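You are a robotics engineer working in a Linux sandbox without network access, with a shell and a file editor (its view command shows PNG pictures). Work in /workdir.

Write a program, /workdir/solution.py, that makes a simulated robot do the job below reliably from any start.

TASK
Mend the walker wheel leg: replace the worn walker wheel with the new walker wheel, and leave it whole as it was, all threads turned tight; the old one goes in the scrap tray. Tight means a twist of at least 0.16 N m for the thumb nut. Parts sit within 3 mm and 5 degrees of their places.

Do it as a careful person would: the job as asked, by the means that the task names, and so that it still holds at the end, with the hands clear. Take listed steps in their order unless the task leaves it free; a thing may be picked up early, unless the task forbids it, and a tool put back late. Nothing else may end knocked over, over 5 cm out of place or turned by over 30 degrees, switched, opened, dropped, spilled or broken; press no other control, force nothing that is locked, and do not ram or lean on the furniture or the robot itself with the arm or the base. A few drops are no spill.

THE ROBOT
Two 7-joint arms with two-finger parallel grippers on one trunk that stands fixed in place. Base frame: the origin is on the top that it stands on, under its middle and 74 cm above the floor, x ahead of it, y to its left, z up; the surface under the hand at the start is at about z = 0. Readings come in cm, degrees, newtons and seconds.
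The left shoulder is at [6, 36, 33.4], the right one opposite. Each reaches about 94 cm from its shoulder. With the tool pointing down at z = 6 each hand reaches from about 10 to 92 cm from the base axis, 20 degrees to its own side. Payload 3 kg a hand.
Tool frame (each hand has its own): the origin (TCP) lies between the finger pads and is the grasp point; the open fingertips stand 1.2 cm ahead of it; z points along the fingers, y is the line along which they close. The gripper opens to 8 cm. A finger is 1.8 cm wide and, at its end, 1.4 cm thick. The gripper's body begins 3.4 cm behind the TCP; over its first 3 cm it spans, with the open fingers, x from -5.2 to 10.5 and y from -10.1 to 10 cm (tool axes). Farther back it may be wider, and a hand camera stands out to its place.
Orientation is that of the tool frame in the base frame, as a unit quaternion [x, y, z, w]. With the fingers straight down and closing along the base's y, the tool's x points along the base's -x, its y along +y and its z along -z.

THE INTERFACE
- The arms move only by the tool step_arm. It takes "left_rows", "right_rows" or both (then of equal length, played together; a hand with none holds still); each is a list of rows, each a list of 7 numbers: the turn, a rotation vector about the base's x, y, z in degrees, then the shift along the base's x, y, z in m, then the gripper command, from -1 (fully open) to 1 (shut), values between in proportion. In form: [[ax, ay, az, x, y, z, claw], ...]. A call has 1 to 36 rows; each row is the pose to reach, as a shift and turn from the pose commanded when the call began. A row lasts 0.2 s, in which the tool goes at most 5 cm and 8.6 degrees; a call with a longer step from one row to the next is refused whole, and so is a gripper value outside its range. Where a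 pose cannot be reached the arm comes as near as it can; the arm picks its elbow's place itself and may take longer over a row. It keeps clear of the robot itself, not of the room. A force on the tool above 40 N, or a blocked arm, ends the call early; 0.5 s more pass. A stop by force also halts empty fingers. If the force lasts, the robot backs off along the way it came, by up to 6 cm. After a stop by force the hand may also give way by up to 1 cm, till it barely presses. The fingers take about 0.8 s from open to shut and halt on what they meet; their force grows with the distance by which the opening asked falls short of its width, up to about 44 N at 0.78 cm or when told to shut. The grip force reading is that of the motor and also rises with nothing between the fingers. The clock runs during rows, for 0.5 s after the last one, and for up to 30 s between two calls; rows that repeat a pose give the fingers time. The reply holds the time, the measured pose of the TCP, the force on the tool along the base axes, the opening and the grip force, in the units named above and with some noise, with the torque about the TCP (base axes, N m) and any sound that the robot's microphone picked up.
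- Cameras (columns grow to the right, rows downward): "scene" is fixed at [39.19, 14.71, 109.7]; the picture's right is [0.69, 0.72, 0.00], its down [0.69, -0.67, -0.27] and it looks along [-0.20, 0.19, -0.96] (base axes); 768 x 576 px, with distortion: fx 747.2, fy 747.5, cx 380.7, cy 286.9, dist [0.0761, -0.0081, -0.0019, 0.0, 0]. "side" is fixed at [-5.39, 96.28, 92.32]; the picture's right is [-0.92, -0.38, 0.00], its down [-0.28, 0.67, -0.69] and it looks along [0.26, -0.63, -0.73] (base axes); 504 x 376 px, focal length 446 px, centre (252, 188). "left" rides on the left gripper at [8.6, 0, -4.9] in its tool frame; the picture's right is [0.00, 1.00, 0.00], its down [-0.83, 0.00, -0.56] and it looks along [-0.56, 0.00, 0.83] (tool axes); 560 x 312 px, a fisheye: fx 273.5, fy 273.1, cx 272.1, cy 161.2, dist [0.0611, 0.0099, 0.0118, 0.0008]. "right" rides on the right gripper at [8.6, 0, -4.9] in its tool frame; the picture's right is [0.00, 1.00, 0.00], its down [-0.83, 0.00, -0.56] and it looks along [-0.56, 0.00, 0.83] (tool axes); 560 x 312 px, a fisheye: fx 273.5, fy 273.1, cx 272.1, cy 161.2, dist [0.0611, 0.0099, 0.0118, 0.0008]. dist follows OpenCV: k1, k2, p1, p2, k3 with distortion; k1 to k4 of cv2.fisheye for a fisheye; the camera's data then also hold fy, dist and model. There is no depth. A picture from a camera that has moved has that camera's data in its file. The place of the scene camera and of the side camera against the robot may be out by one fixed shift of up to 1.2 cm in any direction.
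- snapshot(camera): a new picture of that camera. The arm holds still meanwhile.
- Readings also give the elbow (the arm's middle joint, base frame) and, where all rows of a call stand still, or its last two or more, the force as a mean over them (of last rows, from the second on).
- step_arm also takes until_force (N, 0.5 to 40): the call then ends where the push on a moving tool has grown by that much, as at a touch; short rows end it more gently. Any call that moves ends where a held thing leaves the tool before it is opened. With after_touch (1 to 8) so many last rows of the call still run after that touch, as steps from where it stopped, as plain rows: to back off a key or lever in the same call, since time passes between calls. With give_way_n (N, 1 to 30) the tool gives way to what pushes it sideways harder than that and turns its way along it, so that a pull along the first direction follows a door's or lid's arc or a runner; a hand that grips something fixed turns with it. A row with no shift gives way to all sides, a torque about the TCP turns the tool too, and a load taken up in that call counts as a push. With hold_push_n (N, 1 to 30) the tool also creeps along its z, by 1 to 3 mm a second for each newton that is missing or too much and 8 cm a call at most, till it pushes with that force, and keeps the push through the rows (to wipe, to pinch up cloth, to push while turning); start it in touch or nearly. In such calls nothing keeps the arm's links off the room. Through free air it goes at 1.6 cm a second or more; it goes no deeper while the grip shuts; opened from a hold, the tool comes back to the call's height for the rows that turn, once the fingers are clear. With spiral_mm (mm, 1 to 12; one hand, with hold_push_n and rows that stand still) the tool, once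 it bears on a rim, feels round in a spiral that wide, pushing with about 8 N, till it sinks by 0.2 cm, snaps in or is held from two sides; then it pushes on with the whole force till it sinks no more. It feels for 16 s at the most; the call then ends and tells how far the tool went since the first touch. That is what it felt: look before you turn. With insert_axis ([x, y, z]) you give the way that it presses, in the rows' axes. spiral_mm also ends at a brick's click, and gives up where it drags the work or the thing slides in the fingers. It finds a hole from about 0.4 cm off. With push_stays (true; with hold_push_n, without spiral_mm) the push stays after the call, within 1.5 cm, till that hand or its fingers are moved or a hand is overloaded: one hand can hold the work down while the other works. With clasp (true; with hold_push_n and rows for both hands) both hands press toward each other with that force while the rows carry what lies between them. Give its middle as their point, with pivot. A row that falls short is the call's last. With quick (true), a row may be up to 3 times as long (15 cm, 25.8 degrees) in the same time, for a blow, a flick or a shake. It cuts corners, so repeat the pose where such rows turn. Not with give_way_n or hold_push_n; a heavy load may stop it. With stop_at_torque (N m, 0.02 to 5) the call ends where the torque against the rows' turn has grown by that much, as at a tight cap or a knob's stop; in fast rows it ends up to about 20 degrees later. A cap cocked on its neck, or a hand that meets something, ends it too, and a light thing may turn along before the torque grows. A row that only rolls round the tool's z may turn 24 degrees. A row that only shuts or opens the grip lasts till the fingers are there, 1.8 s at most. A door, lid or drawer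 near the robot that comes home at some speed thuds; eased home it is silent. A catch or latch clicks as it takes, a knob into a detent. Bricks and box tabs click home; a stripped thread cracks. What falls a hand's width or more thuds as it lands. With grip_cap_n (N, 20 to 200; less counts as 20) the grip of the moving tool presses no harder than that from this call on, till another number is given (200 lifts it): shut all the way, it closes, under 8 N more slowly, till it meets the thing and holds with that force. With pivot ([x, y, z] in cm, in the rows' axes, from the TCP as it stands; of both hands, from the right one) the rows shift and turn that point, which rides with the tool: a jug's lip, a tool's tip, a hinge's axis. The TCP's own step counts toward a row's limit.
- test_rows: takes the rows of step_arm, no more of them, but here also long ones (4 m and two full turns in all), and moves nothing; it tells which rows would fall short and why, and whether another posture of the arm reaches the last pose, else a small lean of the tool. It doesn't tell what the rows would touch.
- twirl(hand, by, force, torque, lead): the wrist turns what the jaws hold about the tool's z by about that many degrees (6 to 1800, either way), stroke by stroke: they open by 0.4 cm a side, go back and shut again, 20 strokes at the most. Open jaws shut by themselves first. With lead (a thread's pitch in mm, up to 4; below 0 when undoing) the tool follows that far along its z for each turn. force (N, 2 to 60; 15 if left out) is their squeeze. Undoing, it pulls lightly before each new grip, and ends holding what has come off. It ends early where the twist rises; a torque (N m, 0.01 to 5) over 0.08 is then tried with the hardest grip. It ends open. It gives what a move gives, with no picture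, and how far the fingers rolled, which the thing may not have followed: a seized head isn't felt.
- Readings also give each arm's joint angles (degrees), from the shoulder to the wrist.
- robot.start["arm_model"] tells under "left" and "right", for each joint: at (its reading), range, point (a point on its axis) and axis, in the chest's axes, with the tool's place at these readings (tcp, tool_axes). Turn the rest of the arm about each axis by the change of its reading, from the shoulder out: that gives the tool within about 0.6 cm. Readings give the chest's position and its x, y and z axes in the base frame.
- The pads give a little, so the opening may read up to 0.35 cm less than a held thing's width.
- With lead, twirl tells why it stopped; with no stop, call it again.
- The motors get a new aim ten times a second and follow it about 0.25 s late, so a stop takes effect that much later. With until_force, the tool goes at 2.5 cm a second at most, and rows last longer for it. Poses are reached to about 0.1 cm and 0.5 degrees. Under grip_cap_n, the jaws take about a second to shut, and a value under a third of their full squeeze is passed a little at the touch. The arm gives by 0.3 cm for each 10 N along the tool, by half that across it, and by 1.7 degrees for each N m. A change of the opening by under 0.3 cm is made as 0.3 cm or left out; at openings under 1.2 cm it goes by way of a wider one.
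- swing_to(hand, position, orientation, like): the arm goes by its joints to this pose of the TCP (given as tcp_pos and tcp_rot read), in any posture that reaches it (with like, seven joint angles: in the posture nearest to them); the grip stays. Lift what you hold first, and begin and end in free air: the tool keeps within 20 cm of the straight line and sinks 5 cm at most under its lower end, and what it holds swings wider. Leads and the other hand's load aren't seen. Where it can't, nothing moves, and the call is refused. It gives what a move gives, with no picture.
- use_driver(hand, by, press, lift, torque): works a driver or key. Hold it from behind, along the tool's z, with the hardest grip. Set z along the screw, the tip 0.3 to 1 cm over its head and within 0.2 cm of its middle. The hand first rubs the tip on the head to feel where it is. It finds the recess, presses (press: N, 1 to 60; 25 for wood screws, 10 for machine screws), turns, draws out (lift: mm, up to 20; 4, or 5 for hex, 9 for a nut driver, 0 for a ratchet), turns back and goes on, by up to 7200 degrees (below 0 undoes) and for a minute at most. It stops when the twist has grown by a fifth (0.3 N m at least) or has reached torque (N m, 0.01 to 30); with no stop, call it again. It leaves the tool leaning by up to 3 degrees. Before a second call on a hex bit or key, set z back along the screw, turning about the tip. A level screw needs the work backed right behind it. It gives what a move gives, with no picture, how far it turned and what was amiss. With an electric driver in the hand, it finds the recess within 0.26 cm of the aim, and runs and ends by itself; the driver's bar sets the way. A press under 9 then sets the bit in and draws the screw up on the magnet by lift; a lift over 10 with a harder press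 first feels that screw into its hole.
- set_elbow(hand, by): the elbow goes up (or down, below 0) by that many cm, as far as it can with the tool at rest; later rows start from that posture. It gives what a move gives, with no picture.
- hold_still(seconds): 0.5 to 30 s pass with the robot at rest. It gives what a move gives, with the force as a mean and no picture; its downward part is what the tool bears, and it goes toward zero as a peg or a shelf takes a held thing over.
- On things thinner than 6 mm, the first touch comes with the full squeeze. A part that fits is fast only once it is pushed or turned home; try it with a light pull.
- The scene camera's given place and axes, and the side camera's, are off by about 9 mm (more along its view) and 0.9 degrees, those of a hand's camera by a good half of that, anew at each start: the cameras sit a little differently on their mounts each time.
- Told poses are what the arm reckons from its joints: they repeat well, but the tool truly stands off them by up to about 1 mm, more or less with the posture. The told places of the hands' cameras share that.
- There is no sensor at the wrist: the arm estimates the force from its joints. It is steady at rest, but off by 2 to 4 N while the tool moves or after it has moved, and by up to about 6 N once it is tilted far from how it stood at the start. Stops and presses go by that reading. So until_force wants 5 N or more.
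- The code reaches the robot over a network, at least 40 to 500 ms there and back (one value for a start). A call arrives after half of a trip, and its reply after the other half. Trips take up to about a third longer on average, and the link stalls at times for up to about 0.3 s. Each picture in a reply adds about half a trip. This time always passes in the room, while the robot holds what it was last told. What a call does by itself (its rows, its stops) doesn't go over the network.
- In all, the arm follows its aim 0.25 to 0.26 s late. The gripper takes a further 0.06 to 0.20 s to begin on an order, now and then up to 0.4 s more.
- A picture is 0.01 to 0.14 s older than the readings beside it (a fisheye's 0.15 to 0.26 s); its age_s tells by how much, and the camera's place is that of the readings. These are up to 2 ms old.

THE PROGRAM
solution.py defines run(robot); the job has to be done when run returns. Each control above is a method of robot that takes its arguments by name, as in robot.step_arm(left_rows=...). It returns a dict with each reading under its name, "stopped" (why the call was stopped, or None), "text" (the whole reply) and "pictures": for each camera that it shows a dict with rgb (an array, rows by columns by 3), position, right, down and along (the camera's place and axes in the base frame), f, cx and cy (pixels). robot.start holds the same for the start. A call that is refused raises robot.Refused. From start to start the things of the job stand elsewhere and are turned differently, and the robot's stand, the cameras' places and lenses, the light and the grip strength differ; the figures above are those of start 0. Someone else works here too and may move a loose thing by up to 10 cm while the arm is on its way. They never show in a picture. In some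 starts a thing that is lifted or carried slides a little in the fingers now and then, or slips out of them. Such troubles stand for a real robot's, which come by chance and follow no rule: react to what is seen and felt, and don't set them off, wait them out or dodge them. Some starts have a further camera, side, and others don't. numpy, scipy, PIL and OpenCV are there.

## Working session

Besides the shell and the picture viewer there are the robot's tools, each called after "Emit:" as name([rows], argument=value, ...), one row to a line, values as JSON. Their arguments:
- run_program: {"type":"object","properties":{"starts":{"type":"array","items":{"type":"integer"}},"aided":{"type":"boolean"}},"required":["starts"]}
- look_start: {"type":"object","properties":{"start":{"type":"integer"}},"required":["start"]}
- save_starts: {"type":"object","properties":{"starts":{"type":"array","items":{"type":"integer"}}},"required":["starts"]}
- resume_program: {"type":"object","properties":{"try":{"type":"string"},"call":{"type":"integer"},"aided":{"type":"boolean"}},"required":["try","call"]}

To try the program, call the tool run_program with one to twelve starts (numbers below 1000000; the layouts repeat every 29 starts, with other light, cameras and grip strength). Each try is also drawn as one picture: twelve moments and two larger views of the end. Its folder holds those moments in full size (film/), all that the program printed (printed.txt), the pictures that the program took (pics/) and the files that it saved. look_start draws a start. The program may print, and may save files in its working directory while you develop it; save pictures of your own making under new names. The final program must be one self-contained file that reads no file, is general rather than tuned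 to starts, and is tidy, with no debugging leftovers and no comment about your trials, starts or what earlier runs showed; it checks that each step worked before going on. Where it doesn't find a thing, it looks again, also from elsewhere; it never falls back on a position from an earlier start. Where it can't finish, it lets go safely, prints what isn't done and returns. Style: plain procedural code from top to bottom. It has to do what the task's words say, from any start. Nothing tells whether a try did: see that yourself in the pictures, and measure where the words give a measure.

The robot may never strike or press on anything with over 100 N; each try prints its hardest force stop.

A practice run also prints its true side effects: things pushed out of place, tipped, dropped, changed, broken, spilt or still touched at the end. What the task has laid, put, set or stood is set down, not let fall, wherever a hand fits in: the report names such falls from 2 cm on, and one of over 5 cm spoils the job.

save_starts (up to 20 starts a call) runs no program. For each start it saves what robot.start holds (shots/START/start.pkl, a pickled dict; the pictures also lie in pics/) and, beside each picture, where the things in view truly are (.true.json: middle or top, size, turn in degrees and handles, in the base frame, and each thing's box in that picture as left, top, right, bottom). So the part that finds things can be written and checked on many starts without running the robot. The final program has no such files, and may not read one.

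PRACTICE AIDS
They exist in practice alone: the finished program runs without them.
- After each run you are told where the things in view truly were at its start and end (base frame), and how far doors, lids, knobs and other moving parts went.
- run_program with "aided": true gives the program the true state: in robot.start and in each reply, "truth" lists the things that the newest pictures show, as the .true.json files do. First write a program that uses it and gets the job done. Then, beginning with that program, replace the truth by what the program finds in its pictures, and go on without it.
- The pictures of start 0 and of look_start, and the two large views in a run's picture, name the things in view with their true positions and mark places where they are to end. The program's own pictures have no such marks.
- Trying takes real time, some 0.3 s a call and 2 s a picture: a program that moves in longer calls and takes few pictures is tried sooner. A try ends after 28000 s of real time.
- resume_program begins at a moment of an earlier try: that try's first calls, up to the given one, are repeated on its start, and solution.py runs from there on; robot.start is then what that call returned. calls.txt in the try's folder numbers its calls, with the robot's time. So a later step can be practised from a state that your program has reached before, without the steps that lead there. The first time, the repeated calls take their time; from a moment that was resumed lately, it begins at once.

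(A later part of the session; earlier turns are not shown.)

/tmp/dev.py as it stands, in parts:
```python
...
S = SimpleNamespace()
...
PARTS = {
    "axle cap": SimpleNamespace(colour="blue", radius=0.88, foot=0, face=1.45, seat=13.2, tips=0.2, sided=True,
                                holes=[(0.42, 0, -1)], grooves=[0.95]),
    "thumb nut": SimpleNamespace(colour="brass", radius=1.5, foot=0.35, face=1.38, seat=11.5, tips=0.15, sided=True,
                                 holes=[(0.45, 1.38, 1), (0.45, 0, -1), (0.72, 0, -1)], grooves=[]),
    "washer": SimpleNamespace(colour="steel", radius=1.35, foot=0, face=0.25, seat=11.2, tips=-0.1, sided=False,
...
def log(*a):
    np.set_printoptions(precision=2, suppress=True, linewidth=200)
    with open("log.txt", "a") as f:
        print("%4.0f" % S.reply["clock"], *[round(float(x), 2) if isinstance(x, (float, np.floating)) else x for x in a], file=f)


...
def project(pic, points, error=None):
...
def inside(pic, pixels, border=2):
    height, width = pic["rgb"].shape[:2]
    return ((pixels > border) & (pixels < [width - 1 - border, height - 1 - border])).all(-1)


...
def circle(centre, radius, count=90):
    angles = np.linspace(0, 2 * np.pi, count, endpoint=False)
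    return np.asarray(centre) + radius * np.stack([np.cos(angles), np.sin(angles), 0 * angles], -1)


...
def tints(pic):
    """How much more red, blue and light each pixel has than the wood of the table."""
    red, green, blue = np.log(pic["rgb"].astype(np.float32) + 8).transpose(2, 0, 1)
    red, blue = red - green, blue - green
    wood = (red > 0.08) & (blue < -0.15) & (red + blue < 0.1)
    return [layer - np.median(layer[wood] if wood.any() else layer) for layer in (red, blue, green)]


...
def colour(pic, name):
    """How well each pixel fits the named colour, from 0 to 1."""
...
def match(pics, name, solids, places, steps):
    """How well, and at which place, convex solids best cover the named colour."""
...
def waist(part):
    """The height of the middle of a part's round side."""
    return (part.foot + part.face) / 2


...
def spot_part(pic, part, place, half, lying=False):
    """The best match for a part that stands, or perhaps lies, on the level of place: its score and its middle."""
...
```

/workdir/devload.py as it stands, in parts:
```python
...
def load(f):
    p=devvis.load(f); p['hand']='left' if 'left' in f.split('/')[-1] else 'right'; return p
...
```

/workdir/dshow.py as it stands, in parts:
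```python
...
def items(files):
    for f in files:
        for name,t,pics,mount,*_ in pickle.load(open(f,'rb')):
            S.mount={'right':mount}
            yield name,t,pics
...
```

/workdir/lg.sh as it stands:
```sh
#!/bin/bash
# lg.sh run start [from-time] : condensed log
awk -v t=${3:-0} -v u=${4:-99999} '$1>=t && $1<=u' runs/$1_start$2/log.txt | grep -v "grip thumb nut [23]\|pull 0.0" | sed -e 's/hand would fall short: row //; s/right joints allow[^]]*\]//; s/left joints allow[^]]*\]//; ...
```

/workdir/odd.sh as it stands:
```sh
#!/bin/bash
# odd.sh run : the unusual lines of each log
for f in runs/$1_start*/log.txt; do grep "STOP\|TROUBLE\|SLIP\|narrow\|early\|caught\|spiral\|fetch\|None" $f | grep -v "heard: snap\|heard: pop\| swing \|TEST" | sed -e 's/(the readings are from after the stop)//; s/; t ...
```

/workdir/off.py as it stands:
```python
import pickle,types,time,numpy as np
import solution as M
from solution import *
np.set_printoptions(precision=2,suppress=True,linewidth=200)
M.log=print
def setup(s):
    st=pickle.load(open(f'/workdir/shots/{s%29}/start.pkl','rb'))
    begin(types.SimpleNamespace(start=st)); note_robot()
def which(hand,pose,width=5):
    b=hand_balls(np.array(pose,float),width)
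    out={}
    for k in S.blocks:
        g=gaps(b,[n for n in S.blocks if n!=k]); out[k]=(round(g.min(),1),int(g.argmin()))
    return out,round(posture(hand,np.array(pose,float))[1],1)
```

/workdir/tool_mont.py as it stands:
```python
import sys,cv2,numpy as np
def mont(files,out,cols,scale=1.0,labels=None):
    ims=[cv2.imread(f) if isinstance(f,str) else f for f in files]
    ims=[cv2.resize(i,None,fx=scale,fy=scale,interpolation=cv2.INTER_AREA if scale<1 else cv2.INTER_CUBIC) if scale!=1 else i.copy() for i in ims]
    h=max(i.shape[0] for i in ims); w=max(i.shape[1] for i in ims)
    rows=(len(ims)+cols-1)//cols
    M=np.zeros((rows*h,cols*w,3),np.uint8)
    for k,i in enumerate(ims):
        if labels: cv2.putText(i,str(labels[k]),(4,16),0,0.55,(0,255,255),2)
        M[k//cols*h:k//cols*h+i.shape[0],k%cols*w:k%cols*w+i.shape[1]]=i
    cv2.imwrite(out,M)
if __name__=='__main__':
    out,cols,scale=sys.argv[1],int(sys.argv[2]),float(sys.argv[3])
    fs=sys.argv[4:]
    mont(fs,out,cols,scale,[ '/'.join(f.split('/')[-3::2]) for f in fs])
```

Emit:
run_program(starts=[210,211,212,213,214,215,216,217,218,219,220,221])

```text
start 210: the program ran to its end; ended at 608 s after 366 calls; force stops 0; side effects: none; picture: runs/050_start210/film.png
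truly, at the start (base frame, cm): new walker wheel middle [15.7, -10.7, 1.7], turned -174.0 degrees; spacer bush middle [36.0, 4.0, 10.5], turned -90.0 degrees; axle washer middle [36.0, 4.0, 11.3], turned -90.0 degrees; thumb nut middle [36.0, 4.0, 12.2], turned -90.0 degrees; axle cap middle [36.0, 4.0, 14.1], turned -90.0 degrees; worn walker wheel middle [36.0, 4.0, 8.1], turned -90.0 degrees; scrap top [40.8, -18.0, 0.4], turned -75.0 degrees; wheel leaflet middle [61.3, 26.4, 13.3], turned -91.0 degrees; scrap tray middle [40.8, -18.0, 1.8], turned -75.0 degrees
truly, at the end (base frame, cm): new walker wheel middle [36.0, 4.0, 8.1], turned -170.0 degrees; spacer bush middle [36.0, 4.1, 10.5], turned 52.0 degrees; axle washer middle [36.0, 4.0, 11.3], turned 76.0 degrees; thumb nut middle [36.0, 4.0, 12.2], turned 75.0 degrees; axle cap middle [36.0, 4.0, 14.1], turned -91.0 degrees; worn walker wheel middle [40.8, -18.2, 2.1], turned -86.0 degrees; scrap top [40.8, -18.0, 0.4], turned -75.0 degrees; peg board middle [23.5, 20.0, 0.9], turned -90.0 degrees; scrap tray middle [40.8, -18.0, 1.8], turned -75.0 degrees; wheel leaflet middle [61.3, 26.4, 13.3], turned -91.0 degrees
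Done.

start 211: the program ran to its end; ended at 746 s after 380 calls; force stops 0; side effects: none; picture: runs/050_start211/film.png
truly, at the start (base frame, cm): new walker wheel middle [12.0, -13.6, 1.7], turned 27.0 degrees; spacer bush middle [36.0, 9.0, 10.5], turned -90.0 degrees; axle washer middle [36.0, 9.0, 11.3], turned -90.0 degrees; thumb nut middle [36.0, 9.0, 12.2], turned -90.0 degrees; axle cap middle [36.0, 9.0, 14.1], turned -90.0 degrees; worn walker wheel middle [36.0, 9.0, 8.1], turned -90.0 degrees; scrap top [35.7, -11.2, 0.4], turned -94.0 degrees; wheel leaflet middle [58.0, 26.6, 13.3], turned -97.0 degrees; scrap tray middle [35.7, -11.2, 1.8], turned -94.0 degrees
truly, at the end (base frame, cm): new walker wheel middle [36.0, 9.0, 8.1], turned 28.0 degrees; spacer bush middle [36.0, 9.1, 10.5], turned -90.0 degrees; axle washer middle [36.0, 9.1, 11.3], turned -103.0 degrees; thumb nut middle [36.0, 9.0, 12.2], turned -108.0 degrees; axle cap middle [36.0, 9.0, 14.1], turned -164.0 degrees; worn walker wheel middle [35.8, -11.2, 2.1], turned -86.0 degrees; scrap top [35.7, -11.2, 0.4], turned -94.0 degrees; scrap tray middle [35.7, -11.2, 1.8], turned -94.0 degrees; wheel leaflet middle [58.0, 26.6, 13.3], turned -97.0 degrees; peg board middle [23.5, 25.0, 0.9], turned -90.0 degrees
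Done.

start 212: the program ran to its end; ended at 1083 s after 726 calls; force stops 0; side effects: none; picture: runs/050_start212/film.png
truly, at the start (base frame, cm): new walker wheel middle [8.1, -17.4, 1.7], turned -132.0 degrees; spacer bush middle [31.0, -1.0, 10.5], turned -90.0 degrees; axle washer middle [31.0, -1.0, 11.3], turned -90.0 degrees; thumb nut middle [31.0, -1.0, 12.2], turned -90.0 degrees; axle cap middle [31.0, -1.0, 14.1], turned -90.0 degrees; worn walker wheel middle [31.0, -1.0, 8.1], turned -90.0 degrees; scrap top [37.2, -20.5, 0.4], turned 105.0 degrees; wheel leaflet middle [52.8, 14.7, 13.3], turned -85.0 degrees; knurled knob middle [36.0, -46.0, 1.0], turned -90.0 degrees; scrap tray middle [37.2, -20.5, 1.8], turned 105.0 degrees; window lid middle [28.0, -47.5, 1.2], turned -90.0 degrees; cup wheel middle [36.5, -60.5, 1.5], turned -50.0 degrees; alarm lens middle [20.0, -49.5, 1.2], turned -90.0 degrees
truly, at the end (base frame, cm): new walker wheel middle [31.1, -1.0, 8.1], turned -130.0 degrees; spacer bush middle [57.1, -25.0, 0.7], turned 137.0 degrees; axle washer middle [11.1, 15.0, 0.1], turned -150.0 degrees; thumb nut middle [53.2, -17.1, 0.7], turned 74.0 degrees; axle cap middle [9.0, 9.0, 0.9], turned 32.0 degrees; worn walker wheel middle [37.1, -20.5, 2.1], turned -88.0 degrees; scrap top [37.2, -20.5, 0.4], turned 105.0 degrees; scrap tray middle [37.2, -20.5, 1.8], turned 105.0 degrees; knurled knob middle [36.0, -46.0, 1.0], turned -90.0 degrees; window lid middle [28.0, -47.5, 1.2], turned -90.0 degrees; wheel leaflet middle [52.8, 14.7, 13.3], turned -85.0 degrees
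Stopped: many tries have failed. Not done: put the spacer on, put the washer on, put the thumb nut on, put the axle cap on

start 213: the program ran to its end; ended at 571 s after 326 calls; force stops 0; side effects: none; picture: runs/050_start213/film.png
truly, at the start (base frame, cm): new walker wheel middle [18.9, -8.2, 1.7], turned 137.0 degrees; spacer bush middle [36.0, 4.0, 10.5], turned -90.0 degrees; axle washer middle [36.0, 4.0, 11.3], turned -90.0 degrees; thumb nut middle [36.0, 4.0, 12.2], turned -90.0 degrees; axle cap middle [36.0, 4.0, 14.1], turned -90.0 degrees; worn walker wheel middle [36.0, 4.0, 8.1], turned -90.0 degrees; scrap top [46.3, -19.8, 0.4], turned -73.0 degrees; wheel leaflet middle [56.8, 13.8, 13.3], turned -89.0 degrees; scrap tray middle [46.3, -19.8, 1.8], turned -73.0 degrees; knurled knob middle [41.0, -41.0, 1.0], turned -90.0 degrees; peg board middle [23.5, 20.0, 0.9], turned -90.0 degrees
truly, at the end (base frame, cm): new walker wheel middle [36.0, 4.0, 8.1], turned 135.0 degrees; spacer bush middle [36.0, 4.1, 10.5], turned -76.0 degrees; axle washer middle [36.0, 4.0, 11.3], turned -91.0 degrees; thumb nut middle [36.0, 4.0, 12.2], turned 135.0 degrees; axle cap middle [36.0, 4.0, 14.1], turned 75.0 degrees; worn walker wheel middle [46.3, -19.8, 2.1], turned 9.0 degrees; scrap top [46.3, -19.8, 0.4], turned -73.0 degrees; wheel leaflet middle [56.8, 13.8, 13.3], turned -89.0 degrees; peg board middle [23.5, 20.0, 0.9], turned -90.0 degrees; scrap tray middle [46.3, -19.8, 1.8], turned -73.0 degrees
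Done.

start 214: the program ran to its end; ended at 699 s after 391 calls; force stops 0; side effects: none; picture: runs/050_start214/film.png
truly, at the start (base frame, cm): new walker wheel middle [24.9, -15.5, 1.7], turned 23.0 degrees; spacer bush middle [36.0, 4.0, 10.5], turned -90.0 degrees; axle washer middle [36.0, 4.0, 11.3], turned -90.0 degrees; thumb nut middle [36.0, 4.0, 12.2], turned -90.0 degrees; axle cap middle [36.0, 4.0, 14.1], turned -90.0 degrees; worn walker wheel middle [36.0, 4.0, 8.1], turned -90.0 degrees; scrap top [51.7, -19.2, 0.4], turned -110.0 degrees; wheel leaflet middle [59.2, 15.1, 13.3], turned -94.0 degrees; scrap tray middle [51.7, -19.2, 1.8], turned -110.0 degrees
truly, at the end (base frame, cm): new walker wheel middle [36.0, 3.9, 8.1], turned 16.0 degrees; spacer bush middle [36.0, 3.9, 10.5], turned -74.0 degrees; axle washer middle [35.9, 4.0, 11.3], turned 74.0 degrees; thumb nut middle [36.0, 4.0, 12.2], turned -82.0 degrees; axle cap middle [36.0, 4.0, 14.1], turned -72.0 degrees; worn walker wheel middle [51.9, -19.3, 2.1], turned 117.0 degrees; scrap top [51.7, -19.2, 0.4], turned -110.0 degrees; wheel leaflet middle [59.2, 15.1, 13.3], turned -94.0 degrees; peg board middle [23.5, 20.0, 0.9], turned -90.0 degrees; scrap tray middle [51.7, -19.2, 1.8], turned -110.0 degrees
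Done.

start 215: the program ran to its end; ended at 833 s after 408 calls; force stops 0; side effects: none; picture: runs/050_start215/film.png
truly, at the start (base frame, cm): new walker wheel middle [23.2, -17.4, 1.7], turned -172.0 degrees; spacer bush middle [36.0, 4.0, 10.5], turned -90.0 degrees; axle washer middle [36.0, 4.0, 11.3], turned -90.0 degrees; thumb nut middle [36.0, 4.0, 12.2], turned -90.0 degrees; axle cap middle [36.0, 4.0, 14.1], turned -90.0 degrees; worn walker wheel middle [36.0, 4.0, 8.1], turned -90.0 degrees; scrap top [56.4, -13.3, 0.4], turned -93.0 degrees; wheel leaflet middle [55.7, 21.7, 13.3], turned -94.0 degrees; peg board middle [23.5, 20.0, 0.9], turned -90.0 degrees; scrap tray middle [56.4, -13.3, 1.8], turned -93.0 degrees
truly, at the end (base frame, cm): new walker wheel middle [36.0, 4.0, 8.1], turned -176.0 degrees; spacer bush middle [36.0, 4.1, 10.5], turned 88.0 degrees; axle washer middle [36.0, 4.1, 11.3], turned 151.0 degrees; thumb nut middle [36.0, 4.0, 12.2], turned 40.0 degrees; axle cap middle [36.0, 4.0, 14.1], turned -74.0 degrees; worn walker wheel middle [56.4, -13.4, 2.1], turned -10.0 degrees; scrap top [56.5, -13.3, 0.4], turned -93.0 degrees; wheel leaflet middle [55.7, 21.7, 13.3], turned -94.0 degrees; peg board middle [23.5, 20.0, 0.9], turned -90.0 degrees; scrap tray middle [56.5, -13.3, 1.8], turned -93.0 degrees
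Done.

start 216: the program ran to its end; ended at 729 s after 391 calls; force stops 0; side effects: none; picture: runs/050_start216/film.png
truly, at the start (base frame, cm): new walker wheel middle [22.7, -5.5, 1.7], turned -28.0 degrees; spacer bush middle [36.0, 4.0, 10.5], turned -90.0 degrees; axle washer middle [36.0, 4.0, 11.3], turned -90.0 degrees; thumb nut middle [36.0, 4.0, 12.2], turned -90.0 degrees; axle cap middle [36.0, 4.0, 14.1], turned -90.0 degrees; worn walker wheel middle [36.0, 4.0, 8.1], turned -90.0 degrees; scrap top [51.5, -20.1, 0.4], turned -127.0 degrees; wheel leaflet middle [58.7, 21.1, 13.3], turned -87.0 degrees; scrap tray middle [51.5, -20.1, 1.8], turned -127.0 degrees; peg board middle [23.5, 20.0, 0.9], turned -90.0 degrees; tablet stand middle [78.1, 41.7, 54.5], turned 85.0 degrees; knurled knob middle [41.0, -41.0, 1.0], turned -90.0 degrees
truly, at the end (base frame, cm): new walker wheel middle [36.0, 4.0, 8.1], turned -26.0 degrees; spacer bush middle [36.0, 4.0, 10.5], turned -92.0 degrees; axle washer middle [36.0, 4.1, 11.3], turned -93.0 degrees; thumb nut middle [36.0, 4.0, 12.2], turned -77.0 degrees; axle cap middle [36.0, 4.0, 14.1], turned 88.0 degrees; worn walker wheel middle [51.6, -20.1, 2.1], turned -94.0 degrees; scrap top [51.5, -20.1, 0.4], turned -127.0 degrees; wheel leaflet middle [58.7, 21.1, 13.3], turned -87.0 degrees; peg board middle [23.5, 20.0, 0.9], turned -90.0 degrees; scrap tray middle [51.5, -20.1, 1.8], turned -127.0 degrees
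Done.

start 217: the program ran to its end; ended at 741 s after 366 calls; force stops 0; side effects: none; picture: runs/050_start217/film.png
truly, at the start (base frame, cm): new walker wheel middle [9.5, -16.2, 1.7], turned 15.0 degrees; spacer bush middle [36.0, 9.0, 10.5], turned -90.0 degrees; axle washer middle [36.0, 9.0, 11.3], turned -90.0 degrees; thumb nut middle [36.0, 9.0, 12.2], turned -90.0 degrees; axle cap middle [36.0, 9.0, 14.1], turned -90.0 degrees; worn walker wheel middle [36.0, 9.0, 8.1], turned -90.0 degrees; scrap top [36.9, -13.2, 0.4], turned -58.0 degrees; wheel leaflet middle [61.1, 18.6, 13.3], turned -90.0 degrees; scrap tray middle [36.9, -13.2, 1.8], turned -58.0 degrees; knurled knob middle [41.0, -36.0, 1.0], turned -90.0 degrees
truly, at the end (base frame, cm): new walker wheel middle [36.0, 8.9, 8.1], turned 19.0 degrees; spacer bush middle [36.0, 9.0, 10.5], turned -94.0 degrees; axle washer middle [36.1, 9.0, 11.3], turned 168.0 degrees; thumb nut middle [36.0, 9.0, 12.2], turned 164.0 degrees; axle cap middle [36.0, 9.0, 14.1], turned -91.0 degrees; worn walker wheel middle [36.8, -13.2, 2.1], turned -90.0 degrees; scrap top [36.9, -13.2, 0.4], turned -58.0 degrees; wheel leaflet middle [61.1, 18.6, 13.3], turned -90.0 degrees; peg board middle [23.5, 25.0, 0.9], turned -90.0 degrees; scrap tray middle [36.9, -13.2, 1.8], turned -58.0 degrees
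Done.

start 218: the program ran to its end; ended at 620 s after 365 calls; force stops 0; side effects: none; picture: runs/050_start218/film.png
truly, at the start (base frame, cm): new walker wheel middle [12.3, -18.9, 1.7], turned -41.0 degrees; spacer bush middle [36.0, 4.0, 10.5], turned -90.0 degrees; axle washer middle [36.0, 4.0, 11.3], turned -90.0 degrees; thumb nut middle [36.0, 4.0, 12.2], turned -90.0 degrees; axle cap middle [36.0, 4.0, 14.1], turned -90.0 degrees; worn walker wheel middle [36.0, 4.0, 8.1], turned -90.0 degrees; scrap top [53.5, -17.5, 0.4], turned -60.0 degrees; wheel leaflet middle [56.7, 21.4, 13.3], turned -87.0 degrees; scrap tray middle [53.5, -17.5, 1.8], turned -60.0 degrees; knurled knob middle [41.0, -41.0, 1.0], turned -90.0 degrees
truly, at the end (base frame, cm): new walker wheel middle [36.0, 4.0, 8.1], turned 49.0 degrees; spacer bush middle [36.1, 4.0, 10.5], turned -75.0 degrees; axle washer middle [36.0, 3.9, 11.3], turned 150.0 degrees; thumb nut middle [36.0, 4.0, 12.2], turned -14.0 degrees; axle cap middle [36.0, 4.0, 14.1], turned -74.0 degrees; worn walker wheel middle [53.5, -17.5, 2.1], turned -52.0 degrees; scrap top [53.5, -17.5, 0.4], turned -60.0 degrees; wheel leaflet middle [56.7, 21.4, 13.3], turned -87.0 degrees; peg board middle [23.5, 20.0, 0.9], turned -90.0 degrees; scrap tray middle [53.5, -17.5, 1.8], turned -60.0 degrees
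Done.

start 219: the program ran to its end; ended at 660 s after 353 calls; force stops 0; side effects: none; picture: runs/050_start219/film.png
truly, at the start (base frame, cm): new walker wheel middle [18.3, -17.3, 1.7], turned 110.0 degrees; spacer bush middle [36.0, -1.0, 10.5], turned -90.0 degrees; axle washer middle [36.0, -1.0, 11.3], turned -90.0 degrees; thumb nut middle [36.0, -1.0, 12.2], turned -90.0 degrees; axle cap middle [36.0, -1.0, 14.1], turned -90.0 degrees; worn walker wheel middle [36.0, -1.0, 8.1], turned -90.0 degrees; scrap top [40.2, -27.0, 0.4], turned -79.0 degrees; wheel leaflet middle [56.1, 17.9, 13.3], turned -82.0 degrees; knurled knob middle [41.0, -46.0, 1.0], turned -90.0 degrees; scrap tray middle [40.2, -27.0, 1.8], turned -79.0 degrees; tablet stand middle [78.1, 36.7, 54.5], turned 85.0 degrees; tablet computer middle [79.8, 36.6, 57.1], turned 85.0 degrees; window lid middle [33.0, -47.5, 1.2], turned -90.0 degrees
truly, at the end (base frame, cm): new walker wheel middle [36.0, -0.9, 8.1], turned 131.0 degrees; spacer bush middle [36.0, -1.0, 10.5], turned -90.0 degrees; axle washer middle [36.0, -1.0, 11.3], turned -152.0 degrees; thumb nut middle [36.0, -1.0, 12.2], turned 174.0 degrees; axle cap middle [36.0, -1.0, 14.1], turned -93.0 degrees; worn walker wheel middle [40.2, -27.0, 2.1], turned -104.0 degrees; scrap top [40.2, -27.0, 0.4], turned -79.0 degrees; wheel leaflet middle [56.1, 17.9, 13.3], turned -82.0 degrees; peg board middle [23.5, 15.0, 0.9], turned -90.0 degrees; scrap tray middle [40.2, -27.0, 1.8], turned -79.0 degrees
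Done.

start 220: the program ran to its end; ended at 621 s after 335 calls; force stops 0; side effects: none; picture: runs/050_start220/film.png
truly, at the start (base frame, cm): new walker wheel middle [12.9, -13.1, 1.7], turned 164.0 degrees; spacer bush middle [36.0, -6.0, 10.5], turned -90.0 degrees; axle washer middle [36.0, -6.0, 11.3], turned -90.0 degrees; thumb nut middle [36.0, -6.0, 12.2], turned -90.0 degrees; axle cap middle [36.0, -6.0, 14.1], turned -90.0 degrees; worn walker wheel middle [36.0, -6.0, 8.1], turned -90.0 degrees; scrap top [35.4, -21.8, 0.4], turned -75.0 degrees; wheel leaflet middle [55.6, 11.7, 13.3], turned -93.0 degrees; tablet stand middle [78.1, 31.7, 54.5], turned 85.0 degrees; knurled knob middle [41.0, -51.0, 1.0], turned -90.0 degrees; window lid middle [33.0, -52.5, 1.2], turned -90.0 degrees
truly, at the end (base frame, cm): new walker wheel middle [36.0, -6.0, 8.1], turned 167.0 degrees; spacer bush middle [36.0, -5.9, 10.5], turned -90.0 degrees; axle washer middle [36.0, -6.0, 11.3], turned 23.0 degrees; thumb nut middle [36.0, -6.0, 12.2], turned 169.0 degrees; axle cap middle [36.0, -6.0, 14.1], turned -135.0 degrees; worn walker wheel middle [35.5, -21.9, 2.1], turned -169.0 degrees; scrap top [35.4, -21.8, 0.4], turned -75.0 degrees; scrap tray middle [35.4, -21.8, 1.8], turned -75.0 degrees; wheel leaflet middle [55.6, 11.7, 13.3], turned -93.0 degrees; peg board middle [23.5, 10.0, 0.9], turned -90.0 degrees
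Done.

start 221: the program ran to its end; ended at 578 s after 328 calls; force stops 0; side effects: none; picture: runs/050_start221/film.png
truly, at the start (base frame, cm): new walker wheel middle [22.5, -18.0, 1.7], turned -148.0 degrees; spacer bush middle [36.0, 14.0, 10.5], turned -90.0 degrees; axle washer middle [36.0, 14.0, 11.3], turned -90.0 degrees; thumb nut middle [36.0, 14.0, 12.2], turned -90.0 degrees; axle cap middle [36.0, 14.0, 14.1], turned -90.0 degrees; worn walker wheel middle [36.0, 14.0, 8.1], turned -90.0 degrees; scrap top [45.5, -7.8, 0.4], turned -61.0 degrees; wheel leaflet middle [60.5, 30.2, 13.3], turned -86.0 degrees; scrap tray middle [45.5, -7.8, 1.8], turned -61.0 degrees; knurled knob middle [41.0, -31.0, 1.0], turned -90.0 degrees
truly, at the end (base frame, cm): new walker wheel middle [36.0, 14.0, 8.1], turned -148.0 degrees; spacer bush middle [36.0, 14.1, 10.5], turned -98.0 degrees; axle washer middle [36.0, 14.1, 11.3], turned -8.0 degrees; thumb nut middle [36.0, 14.0, 12.2], turned 44.0 degrees; axle cap middle [36.0, 14.0, 14.1], turned -120.0 degrees; worn walker wheel middle [45.4, -7.8, 2.1], turned -93.0 degrees; scrap top [45.5, -7.8, 0.4], turned -61.0 degrees; peg board middle [23.5, 30.0, 0.9], turned -90.0 degrees; wheel leaflet middle [60.5, 30.2, 13.3], turned -86.0 degrees; scrap tray middle [45.5, -7.8, 1.8], turned -61.0 degrees
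Done.
```

```bash
cd /workdir; W=170 ./lg.sh 050 212 | grep -v TEST | sed -n 1,110p
```

```text
 14 survey 0.85 [31.25 -1.25 8.65] 0.49 [31.25 -1.25 89.8 ] 0.74 [53.3 14.69 95.75]
 30 mount right [-0. -0.4 -0.7 0.04 0.41 0.8 31.05 -1.03] 0.19 [0.85 0.78 0.82 0.95 0.87]
 30 wheel new wheel 0.25 [32.05 10.17 2.25]
 30 wheel new wheel 0.9 [ 8.05 -17.63 2.25]
 30 wheel new wheel 0.25 [33.25 14.57 2.25]
 30 tray 0.86 [ 37.25 -20.59 15. ]
 40 grip axle cap 1.7 [31. -1. 14.66]
 42 STOP None ["", 'heard: pop'] [31.08 -1.05 16.58] 1.7
 59 parked axle cap [9.05 9.03 1.49] [221.22 -0.11] 7 0
 164 pull 0.34
 177 pull 0.38
 196 parked thumb nut [ 53.1 -17.03 1.25] [126.97 0. ] 5.5 0
 207 grip washer 2.64 [31.04 -1.06 12.27]
 238 parked washer [11.05 14.98 1.34] [39.33 0. ] 5.5 0
 251 grip spacer 1.87 [31.04 -1.01 11.32]
 311 parked spacer [ 57.1 -24.98 1.53] [-32.63 0.17] 5.5 0
 316 tray 0.98 [ 37.25 -20.59 15. ]
 316 search tray [ 37.25 -20.59 0. ] [ 37.25 -20.59 15. ]
 323 wheel worn wheel 0.95 [31.05 -1.03 8.65]
 323 fit worn wheel [31.08 -1.03 8.67 0.03 0.24] right [31.05 -1.03 19.15 79.38 34. ] [31.05 -1.03 10.15 79.38 34. ]
 330 grip worn wheel 2.9 [31.06 -1.02 10.16]
 337 held wheel 0.58 [ 0.1 -0.02 -0.02 0.9 -0.16]
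 345 laid [ 37.22 -20.57 0.36] [ 37.25 -20.59 0.4 ]
 348 wheel worn wheel 0.94 [ 37.25 -20.59 2.65]
 348 in tray [ 37.25 -20.59 0.4 ] [ 37.25 -20.59 15. ]
 378 mount left [ 0.41 -0.26 -1.08 -0.39 0.66 0.01 37.15 -20.52] 0.18 [0.97 0.96 0.98 0.97 0.97]
 391 wheel new wheel 0.55 [ 8.05 -17.43 2.25]
 391 fit new wheel [ 8.08 -17.4 2.27 0.24 0.21] left [ 16.05 -17.63 12.75 17.2 34. ] [ 8.05 -17.63 3.75 17.2 34. ]
 396 grip new wheel 2.88 [ 8.12 -17.49 3.82]
 402 held wheel 0.58 [-0.07 -0.03 -0.03 0.19 0.62]
 414 seat [31. -0.96 6.42]
 418 mounted [31.03 -0.99 8.69 0.02 0.44]
 436 part spacer 0.19 [ 56.24 -24.59 0.7 ]
 443 part spacer 0.67 [ 57.23 -24.86 0.7 ]
 459 pose spacer 0.67 [ 57.22 -25.01 0.56] [ 0.05 0.03 -1. ] 4
 459 search spacer [ 57.09 -25. 0. ] [ 57.22 -25.01 -0.14]
 470 part spacer 0.21 [ 56.37 -24.36 0.7 ]
 477 part spacer 0.7 [ 57.21 -25.19 0.7 ]
 492 pose spacer 0.66 [ 57.19 -24.94 0.6 ] [ 0.04 0.1 -0.99] 4
 492 search spacer [ 57.22 -25.01 0. ] [ 57.19 -24.94 -0.1 ]
 504 part spacer 0.2 [ 56.34 -24.41 0.7 ]
 511 part spacer 0.73 [ 57.14 -24.83 0.7 ]
 526 pose spacer 0.66 [ 57.19 -25.1 0.61] [-0.07 0.06 1. ] 4
 526 search spacer [ 57.19 -24.94 0. ] [ 57.19 -25.1 -0.09]
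 538 part spacer 0.24 [ 56.22 -24.45 0.7 ]
 545 part spacer 0.74 [ 57.17 -24.94 0.7 ]
 561 pose spacer 0.69 [ 57.22 -24.92 0.56] [ 0.05 0.08 -1. ] 4
 561 search spacer [ 57.19 -25.1 0. ] [ 57.22 -24.92 -0.14]
 573 part spacer 0.24 [ 56.26 -24.39 0.7 ]
 580 part spacer 0.73 [ 57.15 -24.99 0.7 ]
 595 pose spacer 0.7 [ 57.18 -25.01 0.67] [-0.03 -0.03 1. ] 4
 595 search spacer [ 57.22 -24.92 0. ] [ 57.18 -25.01 -0.03]
 607 part spacer 0.23 [ 56.33 -24.48 0.7 ]
 614 part spacer 0.71 [ 57.14 -24.88 0.7 ]
 630 pose spacer 0.68 [ 57.13 -25. 0.66] [-0.06 -0.06 1. ] 4
 630 search spacer [ 57.18 -25.01 0. ] [ 57.13 -25. -0.04]
 640 part spacer 0.23 [ 56.4 -24.58 0.7 ]
 648 part spacer 0.65 [ 57.24 -24.89 0.7 ]
 663 pose spacer 0.66 [ 57.12 -25.1 0.71] [-0.05 -0.01 -1. ] 4
 663 search spacer [ 57.13 -25. 0. ] [ 57.12 -25.1 0.01]
 674 part spacer 0.23 [ 56.38 -24.46 0.7 ]
 682 part spacer 0.69 [ 57.25 -24.8 0.7 ]
 697 pose spacer 0.63 [ 57.22 -25.05 0.65] [ 0.11 -0.06 -0.99] 4
 697 search spacer [ 57.12 -25.1 0. ] [ 57.22 -25.05 -0.05]
 708 part spacer 0.24 [ 57.05 -24.98 0.7 ]
 715 part spacer 0.69 [ 57.2 -24.9 0.7]
 731 pose spacer 0.65 [ 57.2 -25.01 0.65] [-0.08 -0.03 1. ] 4
 731 search spacer [ 57.22 -25.05 0. ] [ 57.2 -25.01 -0.05]
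 742 part spacer 0.25 [ 56.35 -24.48 0.7 ]
 750 part spacer 0.76 [ 57.16 -25.05 0.7 ]
 765 pose spacer 0.67 [ 57.2 -25.03 0.64] [-0.1 0.01 0.99] 4
 765 search spacer [ 57.2 -25.01 0. ] [ 57.2 -25.03 -0.06]
 776 part spacer 0.21 [ 56.35 -24.5 0.7 ]
 783 part spacer 0.71 [ 57.15 -25.08 0.7 ]
 799 pose spacer 0.68 [ 57.27 -25.02 0.55] [-0.09 0.03 1. ] 4
 799 search spacer [ 57.2 -25.03 0. ] [ 57.27 -25.02 -0.15]
 810 part spacer 0.21 [ 56.19 -24.38 0.7 ]
 817 part spacer 0.73 [ 57.23 -24.89 0.7 ]
 832 pose spacer 0.64 [ 57.21 -25.06 0.64] [-0.12 0.01 0.99] 4
 832 search spacer [ 57.27 -25.02 0. ] [ 57.21 -25.06 -0.06]
 844 part spacer 0.22 [ 56.25 -24.52 0.7 ]
 851 part spacer 0.74 [ 57.19 -25.08 0.7 ]
 867 pose spacer 0.67 [ 57.17 -25.03 0.59] [ 0.04 0.02 -1. ] 4
 867 search spacer [ 57.21 -25.06 0. ] [ 57.17 -25.03 -0.11]
 878 part spacer 0.22 [ 56.32 -24.62 0.7 ]
 885 part spacer 0.66 [ 57.1 -24.93 0.7 ]
 901 pose spacer 0.67 [ 57.17 -24.98 0.54] [-0.04 -0.05 1. ] 4
 901 search spacer [ 57.17 -25.03 0. ] [ 57.17 -24.98 -0.16]
 912 part spacer 0.23 [ 56.33 -24.56 0.7 ]
 920 part spacer 0.69 [ 57.27 -24.88 0.7 ]
 935 pose spacer 0.66 [ 57.22 -25.05 0.54] [-0.09 0.07 0.99] 4
 935 search spacer [ 57.17 -24.98 0. ] [ 57.22 -25.05 -0.16]
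 946 part spacer 0.26 [ 56.36 -24.53 0.7 ]
 954 part spacer 0.73 [ 57.15 -24.95 0.7 ]
 969 pose spacer 0.65 [ 57.23 -25.07 0.65] [-0.11 0.07 0.99] 4
 969 search spacer [ 57.22 -25.05 0. ] [ 57.23 -25.07 -0.05]
 980 part spacer 0.25 [ 56.38 -24.43 0.7 ]
 987 part spacer 0.77 [ 57.05 -24.91 0.7 ]
1003 pose spacer 0.66 [ 57.14 -25.03 0.67] [ 0.06 0.03 -1. ] 4
1003 search spacer [ 57.23 -25.07 0. ] [ 57.14 -25.03 -0.03]
1014 part spacer 0.19 [ 56.28 -24.5 0.7 ]
1021 part spacer 0.69 [ 57.27 -24.89 0.7 ]
1036 pose spacer 0.67 [ 57.17 -25.06 0.62] [ 0.07 -0.03 -1. ] 4
1036 search spacer [ 57.14 -25.03 0. ] [ 57.17 -25.06 -0.08]
1048 part spacer 0.23 [ 56.2 -24.42 0.7 ]
1055 part spacer 0.79 [ 57.15 -25.08 0.7 ]
1070 pose spacer 0.63 [ 57.19 -25.03 0.62] [-0.07 0.04 1. ] 4
1070 search spacer [ 57.17 -25.06 0. ] [ 57.19 -25.03 -0.08]
1081 part spacer 0.25 [ 56.33 -24.51 0.7 ]
```

```bash
cd /workdir && W=170 ./odd.sh 050 | grep -v "^212"
```

```text
213  198 STOP out of reach ['right hand out of reach, approached as far as the arm can: row 4 (row 4: the arm would meet the other arm; short by 1.9 cm and 0.0 degrees)', ] [
214  216 STOP out of reach ['right hand out of reach, approached as far as the arm can: row 4 (row 4: the arm would meet the other arm; short by 0.6 cm and 0.0 degrees)', ] [
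214  406 park: early touch [15.91 16.05 2.14]
214  418 park: early touch [ 35.89 -10.06 2.17]
214  482 STOP stopped in row 2 (right hand): the held thing left the tool [] [36. 3.99 15.65] 0.0
214  482 SLIP washer [36. 3.99 15.65]
214  512 STOP out of reach ["right hand out of reach, approached as far as the arm can: row 3 (row 3: the arm would meet the robot's body; short by 0.9 cm and 0.0 degrees)", 
216  238 STOP out of reach ['right hand out of reach, approached as far as the arm can: row 6 (row 6: the arm would meet the other arm; short by 3.3 cm and 0.0 degrees)', ] [
```

```bash
cd /workdir && ls runs/050_start212/pics | grep png | sed -n 20,45p | tr '\n' ' '; grep -n "snapshot" runs/050_start212/calls.txt | awk '$2>425 && $2<480' ; W=170 ./lg.sh 050 214 380 600 | grep -v TEST
```

```text
446_left.png 449_left.png 455_left.png 464_left.png 473_left.png 482_right.png 485_right.png 488_right.png 491_right.png 495_right.png 498_right.png 501_right.png 505_right.png 508_right.png 511_right.png 514_right.png 518_right.png 521_right.png 524_right.png 527_right.png 531_right.png 534_right.png 537_right.png 540_right.png 543_right.png 547_right.png 440:440 435.9 s snapshot
443:443 443.1 s snapshot
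446:446 451.3 s snapshot
449:449 454.0 s snapshot
452:452 458.8 s snapshot
455:455 470.1 s snapshot
458:458 477.3 s snapshot
 380 held [0.21 0.8 0. ] 0.78
 389 helix [-0.14 0.68 -2.5 ] [0.3 0.2 5.2]
 391 down washer 13.96
 406 park: early touch [15.91 16.05 2.14]
 418 park: early touch [ 35.89 -10.06 2.17]
 434 parked washer [ 35.99 -17.99 2.14] [-13.67 0.14] 5.5 0
 438 part washer 0.96 [ 35.72 -17.8 0.12]
 448 pose washer 0.89 [ 35.73 -17.86 -0.03] [-0.03 0.04 1. ] 4
 448 search washer [ 35.99 -18.01 0. ] [ 35.73 -17.86 -0.15]
 459 part washer 0.79 [ 35.73 -17.85 0.12]
 459 fit washer [ 35.74 -17.85 0. 0. 0. ] 0.73 0.01 [ 35.73 -17.86 1.2 -13.61 0. ]
 471 ref washer 1.24 [-0.05 0.07 -0.01] 0.62 [0.01 1.24 1.25]
 472 grip washer 2.49 [ 35.72 -17.9 1.26]
 480 held [-0.56 1.41 0. ] 0.68
 482 STOP stopped in row 2 (right hand): the held thing left the tool; [""] [36. 3.99 15.65] 0.0
 482 SLIP washer [36. 3.99 15.65]
 494 grip washer 2.49 [35.93 4.04 12.38]
 501 part thumb nut 0.66 [11.81 9.98 0.86]
 501 fit thumb nut [11.82 9.98 0. 0. 0. ] 0.71 0.08 [11.9 9.97 1.2 -7.3 0. ]
 509 ref thumb nut 1.37 [ 0.03 0.01 -0.13] 0.74 [0.02 1.37 1.5 ]
 512 STOP out of reach ["right hand out of reach, approached as far as the arm can: row 3 (row 3: the robot's body; 0.9 cm and 0.0 d)", ""] [11.81 9.92 6.39] 2.97
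 519 held [2.13 0.98 0. ] 0.58
 527 helix [ 0.12 0.16 -4. ] [-0.3 0.5 0. ]
 530 down thumb nut 12.26
```

```bash
cd /workdir && python3 tool_mont.py m.png 2 1.0 runs/050_start212/pics/{482,485,488,491,495,498}_right.png
```

```text
(no output)
```

View /workdir/m.png

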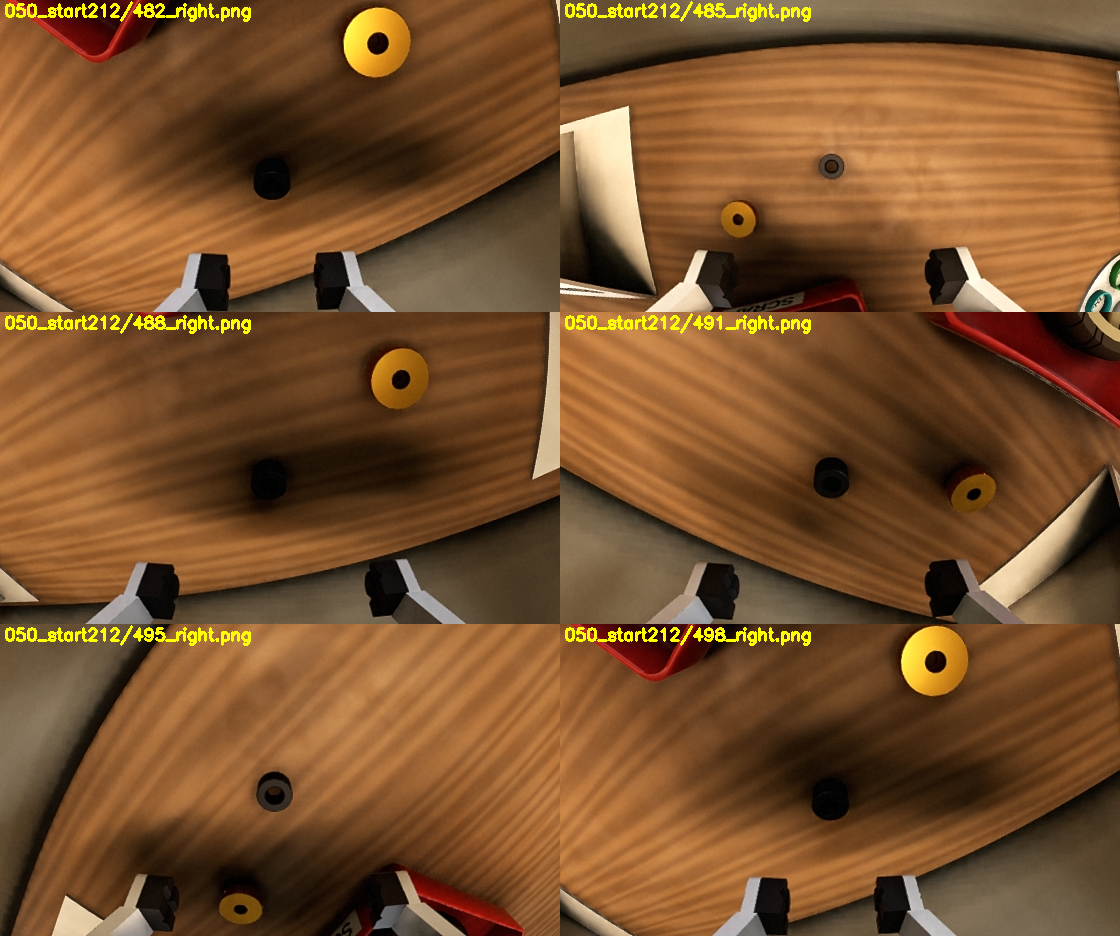

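```bash
cd /workdir && cat runs/050_start212/pics/482_right.json; echo; cat > t31.py <<'E'
"""collect the pick-up views of all logged runs"""
import glob,re,json,pickle,numpy as np
from PIL import Image
out=[]
for d in sorted(glob.glob('runs/0[2-9]*')):
    try: log=open(d+'/log.txt').read().split('\n')
    except: continue
    snaps=[float(l.split()[1]) for l in open(d+'/calls.txt') if 'snapshot' in l]
    files=sorted([f for f in glob.glob(d+'/pics/*.png') if not f.split('/')[-1].startswith('000')],key=lambda f:int(f.split('/')[-1].split('_')[0]))
    if len(files)!=len(snaps): continue
    mount=None
    for l in log:
        m=re.match(r'\s*(\d+) mount right \[(.*?)\]',l)
        if m: mount=np.array(m[2].split(),float)[:6]
        m=re.match(r'\s*(\d+) fit (spacer|washer|thumb nut|axle cap) \[(.*?)\]',l)
        if d.endswith('050_start212') and not m:
            m=re.match(r'\s*(436|470) part (spacer) .*\[(.*?)\]',l)
        if m and mount is not None:
            i=int(np.argmin(abs(np.array(snaps)-float(m[1]))))
            if abs(snaps[i]-float(m[1]))>1: continue
            pic=json.load(open(files[i][:-4]+'.json')); pic=pic.get('camera',pic)
            pic['rgb']=np.array(Image.open(files[i]).convert('RGB')); pic['hand']='right'; pic['position']=np.array(pic['position'],float)
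            at=np.array(m[3].split(),float)[:3]*[1,1,0]
            if d.endswith('050_start212'): at=np.array([57.15,-25.0,0])
            out.append((d[5:],m[2],at,pic,mount))
print(len(out)); pickle.dump(out,open('picks.pkl','wb'))
E
python3 t31.py
```

```text
{"position": [49.91, -20.37, 12.33], "right": [0.5402, 0.8415, -0.0071], "down": [0.6978, -0.4433, 0.5626], "along": [0.4703, -0.3088, -0.8267], "f": 273.5, "cx": 272.1, "cy": 161.2, "fy": 273.1, "dist": [0.0611, 0.0099, 0.0118, 0.0008], "model": "fisheye", "age_s": 0.233}
522
```

```bash
cd /workdir && cat > t32.py <<'E'
import pickle
from off import *
D=pickle.load(open('picks.pkl','rb'))
rows={n:[] for n in PARTS}
for d,name,at,pic,mount in D:
    S.mount={'right':mount}; part=PARTS[name]
    px=project(pic,at+circle([0,0,waist(part)],0.72*part.radius,16))
    if not inside(pic,px).all(): continue
    u,v=np.rint(px).astype(int).T
    red,blue,light=tints(pic)
    L=np.log(pic['rgb'].astype(np.float32)+8)
    raw=(L[...,2]-L[...,0])
    wood=np.median((raw-(blue-red)))
    tone=colour(pic,part.colour)[v,u].mean()
    sc,_=spot_part(pic,part,at,2)
    rows[name].append((d,sc,tone,np.median((blue-red)[v,u]),np.median(raw[v,u]),wood,np.median(light[v,u]),*np.median(pic['rgb'][v,u],0)))
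for n,r in rows.items():
    print(n,len(r)); A=np.array([x[1:] for x in r])
    print('  score tone rel raw wood light r g b'); 
    for q in (0,5,50,95,100): print('  ',q,np.percentile(A,q,axis=0))
    for x in sorted(r,key=lambda x:x[1])[:8]: print('     ',x[0],np.array(x[1:]))
E
python3 t32.py
```

```text
axle cap 123
  score tone rel raw wood light r g b
   0 [ 0.63  1.    1.44  0.65 -1.05 -1.7   5.    9.5  25.  ]
   5 [ 0.84  1.    1.5   0.78 -0.95 -0.84 16.1  41.7  83.65]
   50 [  0.9    1.     1.72   0.9   -0.79  -0.04  53.    97.5  144.  ]
   95 [  0.92   1.     2.08   1.32  -0.65   0.16  75.95 131.3  192.65]
   100 [  0.93   1.     2.25   1.55  -0.45   0.28  91.   147.   207.5 ]
      035_start144 [ 0.63  1.    1.7   0.83 -0.87 -1.7   5.    9.5  25.  ]
      048_start195 [ 0.77  1.    2.06  1.02 -1.04 -1.19  8.   19.5  35.  ]
      050_start211 [  0.81   1.     1.5    0.76  -0.75  -0.07  56.5  104.5  149.  ]
      025_start73 [  0.83   1.     1.75   0.88  -0.87  -0.04  34.    68.   107.5 ]
      025_start94 [  0.83   1.     1.62   0.92  -0.7   -0.12  44.5   83.5  137.  ]
      050_start219 [ 0.84  1.    1.84  0.92 -0.92 -0.56 20.   41.5  63.5 ]
      048_start196 [ 0.84  1.    1.87  0.82 -1.05 -0.48 17.   34.5  50.5 ]
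      025_start75 [  0.84   1.     1.83   0.86  -0.97  -0.02  45.    81.   113.5 ]
thumb nut 133
  score tone rel raw wood light r g b
   0 [ 0.62  0.64 -1.36 -2.13 -1.03 -1.64 26.5  10.    0.  ]
   5 [ 0.67  0.97 -1.26 -2.08 -1.   -1.42 37.6  17.8   1.  ]
   50 [ 0.8   1.   -1.06 -1.87 -0.81 -0.67 70.   40.    3.  ]
   95 [  0.89   1.    -0.72  -1.52  -0.66   0.12 180.7  116.1   20.7 ]
   100 [  0.93   1.    -0.54  -1.4   -0.41   0.47 211.   141.    26.5 ]
      032_start128 [ 0.62  1.   -0.82 -1.61 -0.79 -1.6  38.   17.5   0.  ]
      035_start136 [ 0.63  0.97 -0.63 -1.46 -0.83 -1.61 29.   12.    1.  ]
      025_start81 [ 0.65  0.98 -0.71 -1.49 -0.77 -1.41 38.5  18.5   3.  ]
      025_start81 [ 0.66  1.   -0.75 -1.52 -0.77 -1.43 39.5  19.5   3.  ]
      048_start189 [ 0.66  0.99 -0.74 -1.51 -0.77 -1.39 38.   21.    2.5 ]
      044_start179 [ 0.66  0.99 -0.73 -1.52 -0.79 -1.49 34.5  16.5   1.  ]
      050_start214 [ 0.67  1.   -0.81 -1.65 -0.83 -0.95 43.5  26.    2.5 ]
      021_start33 [ 0.67  1.   -0.68 -1.48 -0.8  -1.17 31.5  15.5   1.  ]
washer 120
  score tone rel raw wood light r g b
   0 [ 0.67  0.99  0.39 -0.61 -1.09 -1.01 32.   28.5  20.5 ]
   5 [ 0.7   1.    0.49 -0.34 -0.97 -0.79 43.9  39.38 32.5 ]
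   50 [ 0.81  1.    0.64 -0.2  -0.82 -0.04 98.75 89.   81.5 ]
   95 [  0.92   1.     0.78   0.    -0.65   0.47 188.05 170.72 156.03]
   100 [  0.94   1.     0.95   0.23  -0.49   0.66 224.   217.5  202.5 ]
      035_start142 [ 0.67  1.    0.47 -0.24 -0.7  -0.72 55.   49.   42.5 ]
      050_start216 [ 0.67  1.    0.5  -0.22 -0.72 -0.73 47.   43.   35.5 ]
      048_start193 [ 0.67  1.    0.53  0.   -0.53 -0.33 80.   85.   81.  ]
      049_start209 [ 0.69  0.99  0.39 -0.61 -1.   -0.86 44.   32.5  20.5 ]
      025_start73 [ 0.69  1.    0.59 -0.19 -0.78 -1.01 32.   28.5  26.  ]
      021_start24 [ 0.69  1.    0.6  -0.16 -0.76 -0.66 56.5  53.   49.  ]
      040_start163 [ 0.7   1.    0.5  -0.21 -0.71 -0.77 54.   49.   41.  ]
      040_start164 [ 0.71  1.    0.56 -0.13 -0.69 -0.5  57.5  55.5  49.  ]
spacer 146
  score tone rel raw wood light r g b
   0 [ 0.2   0.03  0.48 -0.41 -1.04 -2.46  3.    2.    1.  ]
   5 [ 0.7   0.53  0.55 -0.32 -0.96 -2.21  4.    3.    2.25]
   50 [ 0.89  0.85  0.65 -0.16 -0.82 -1.16 27.   24.75 22.25]
   95 [ 0.92  0.97  0.8   0.08 -0.66 -0.69 58.   51.88 46.62]
   100 [ 0.94  1.    1.    0.35 -0.4  -0.58 70.5  59.5  54.  ]
      050_start212 [ 0.2   0.03  1.   -0.04 -1.04 -2.02  3.    3.    3.5 ]
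      050_start212 [ 0.2   0.04  0.95 -0.09 -1.04 -2.07  3.    2.    2.  ]
      025_start87 [ 0.56  0.37  0.86 -0.08 -0.94 -2.01  4.    3.    3.  ]
      049_start203 [ 0.58  0.41  0.87 -0.05 -0.92 -1.81  5.    4.5   5.  ]
      044_start226 [ 0.61  0.34  0.86  0.14 -0.72 -1.43 12.   13.   16.  ]
      032_start124 [ 0.62  0.76  0.75  0.   -0.75 -2.37  3.    3.5   3.  ]
      025_start89 [ 0.69  0.71  0.76 -0.16 -0.92 -2.14  5.5   5.    3.5 ]
      048_start186 [ 0.69  0.57  0.78  0.   -0.78 -2.45  3.    2.5   3.  ]
```

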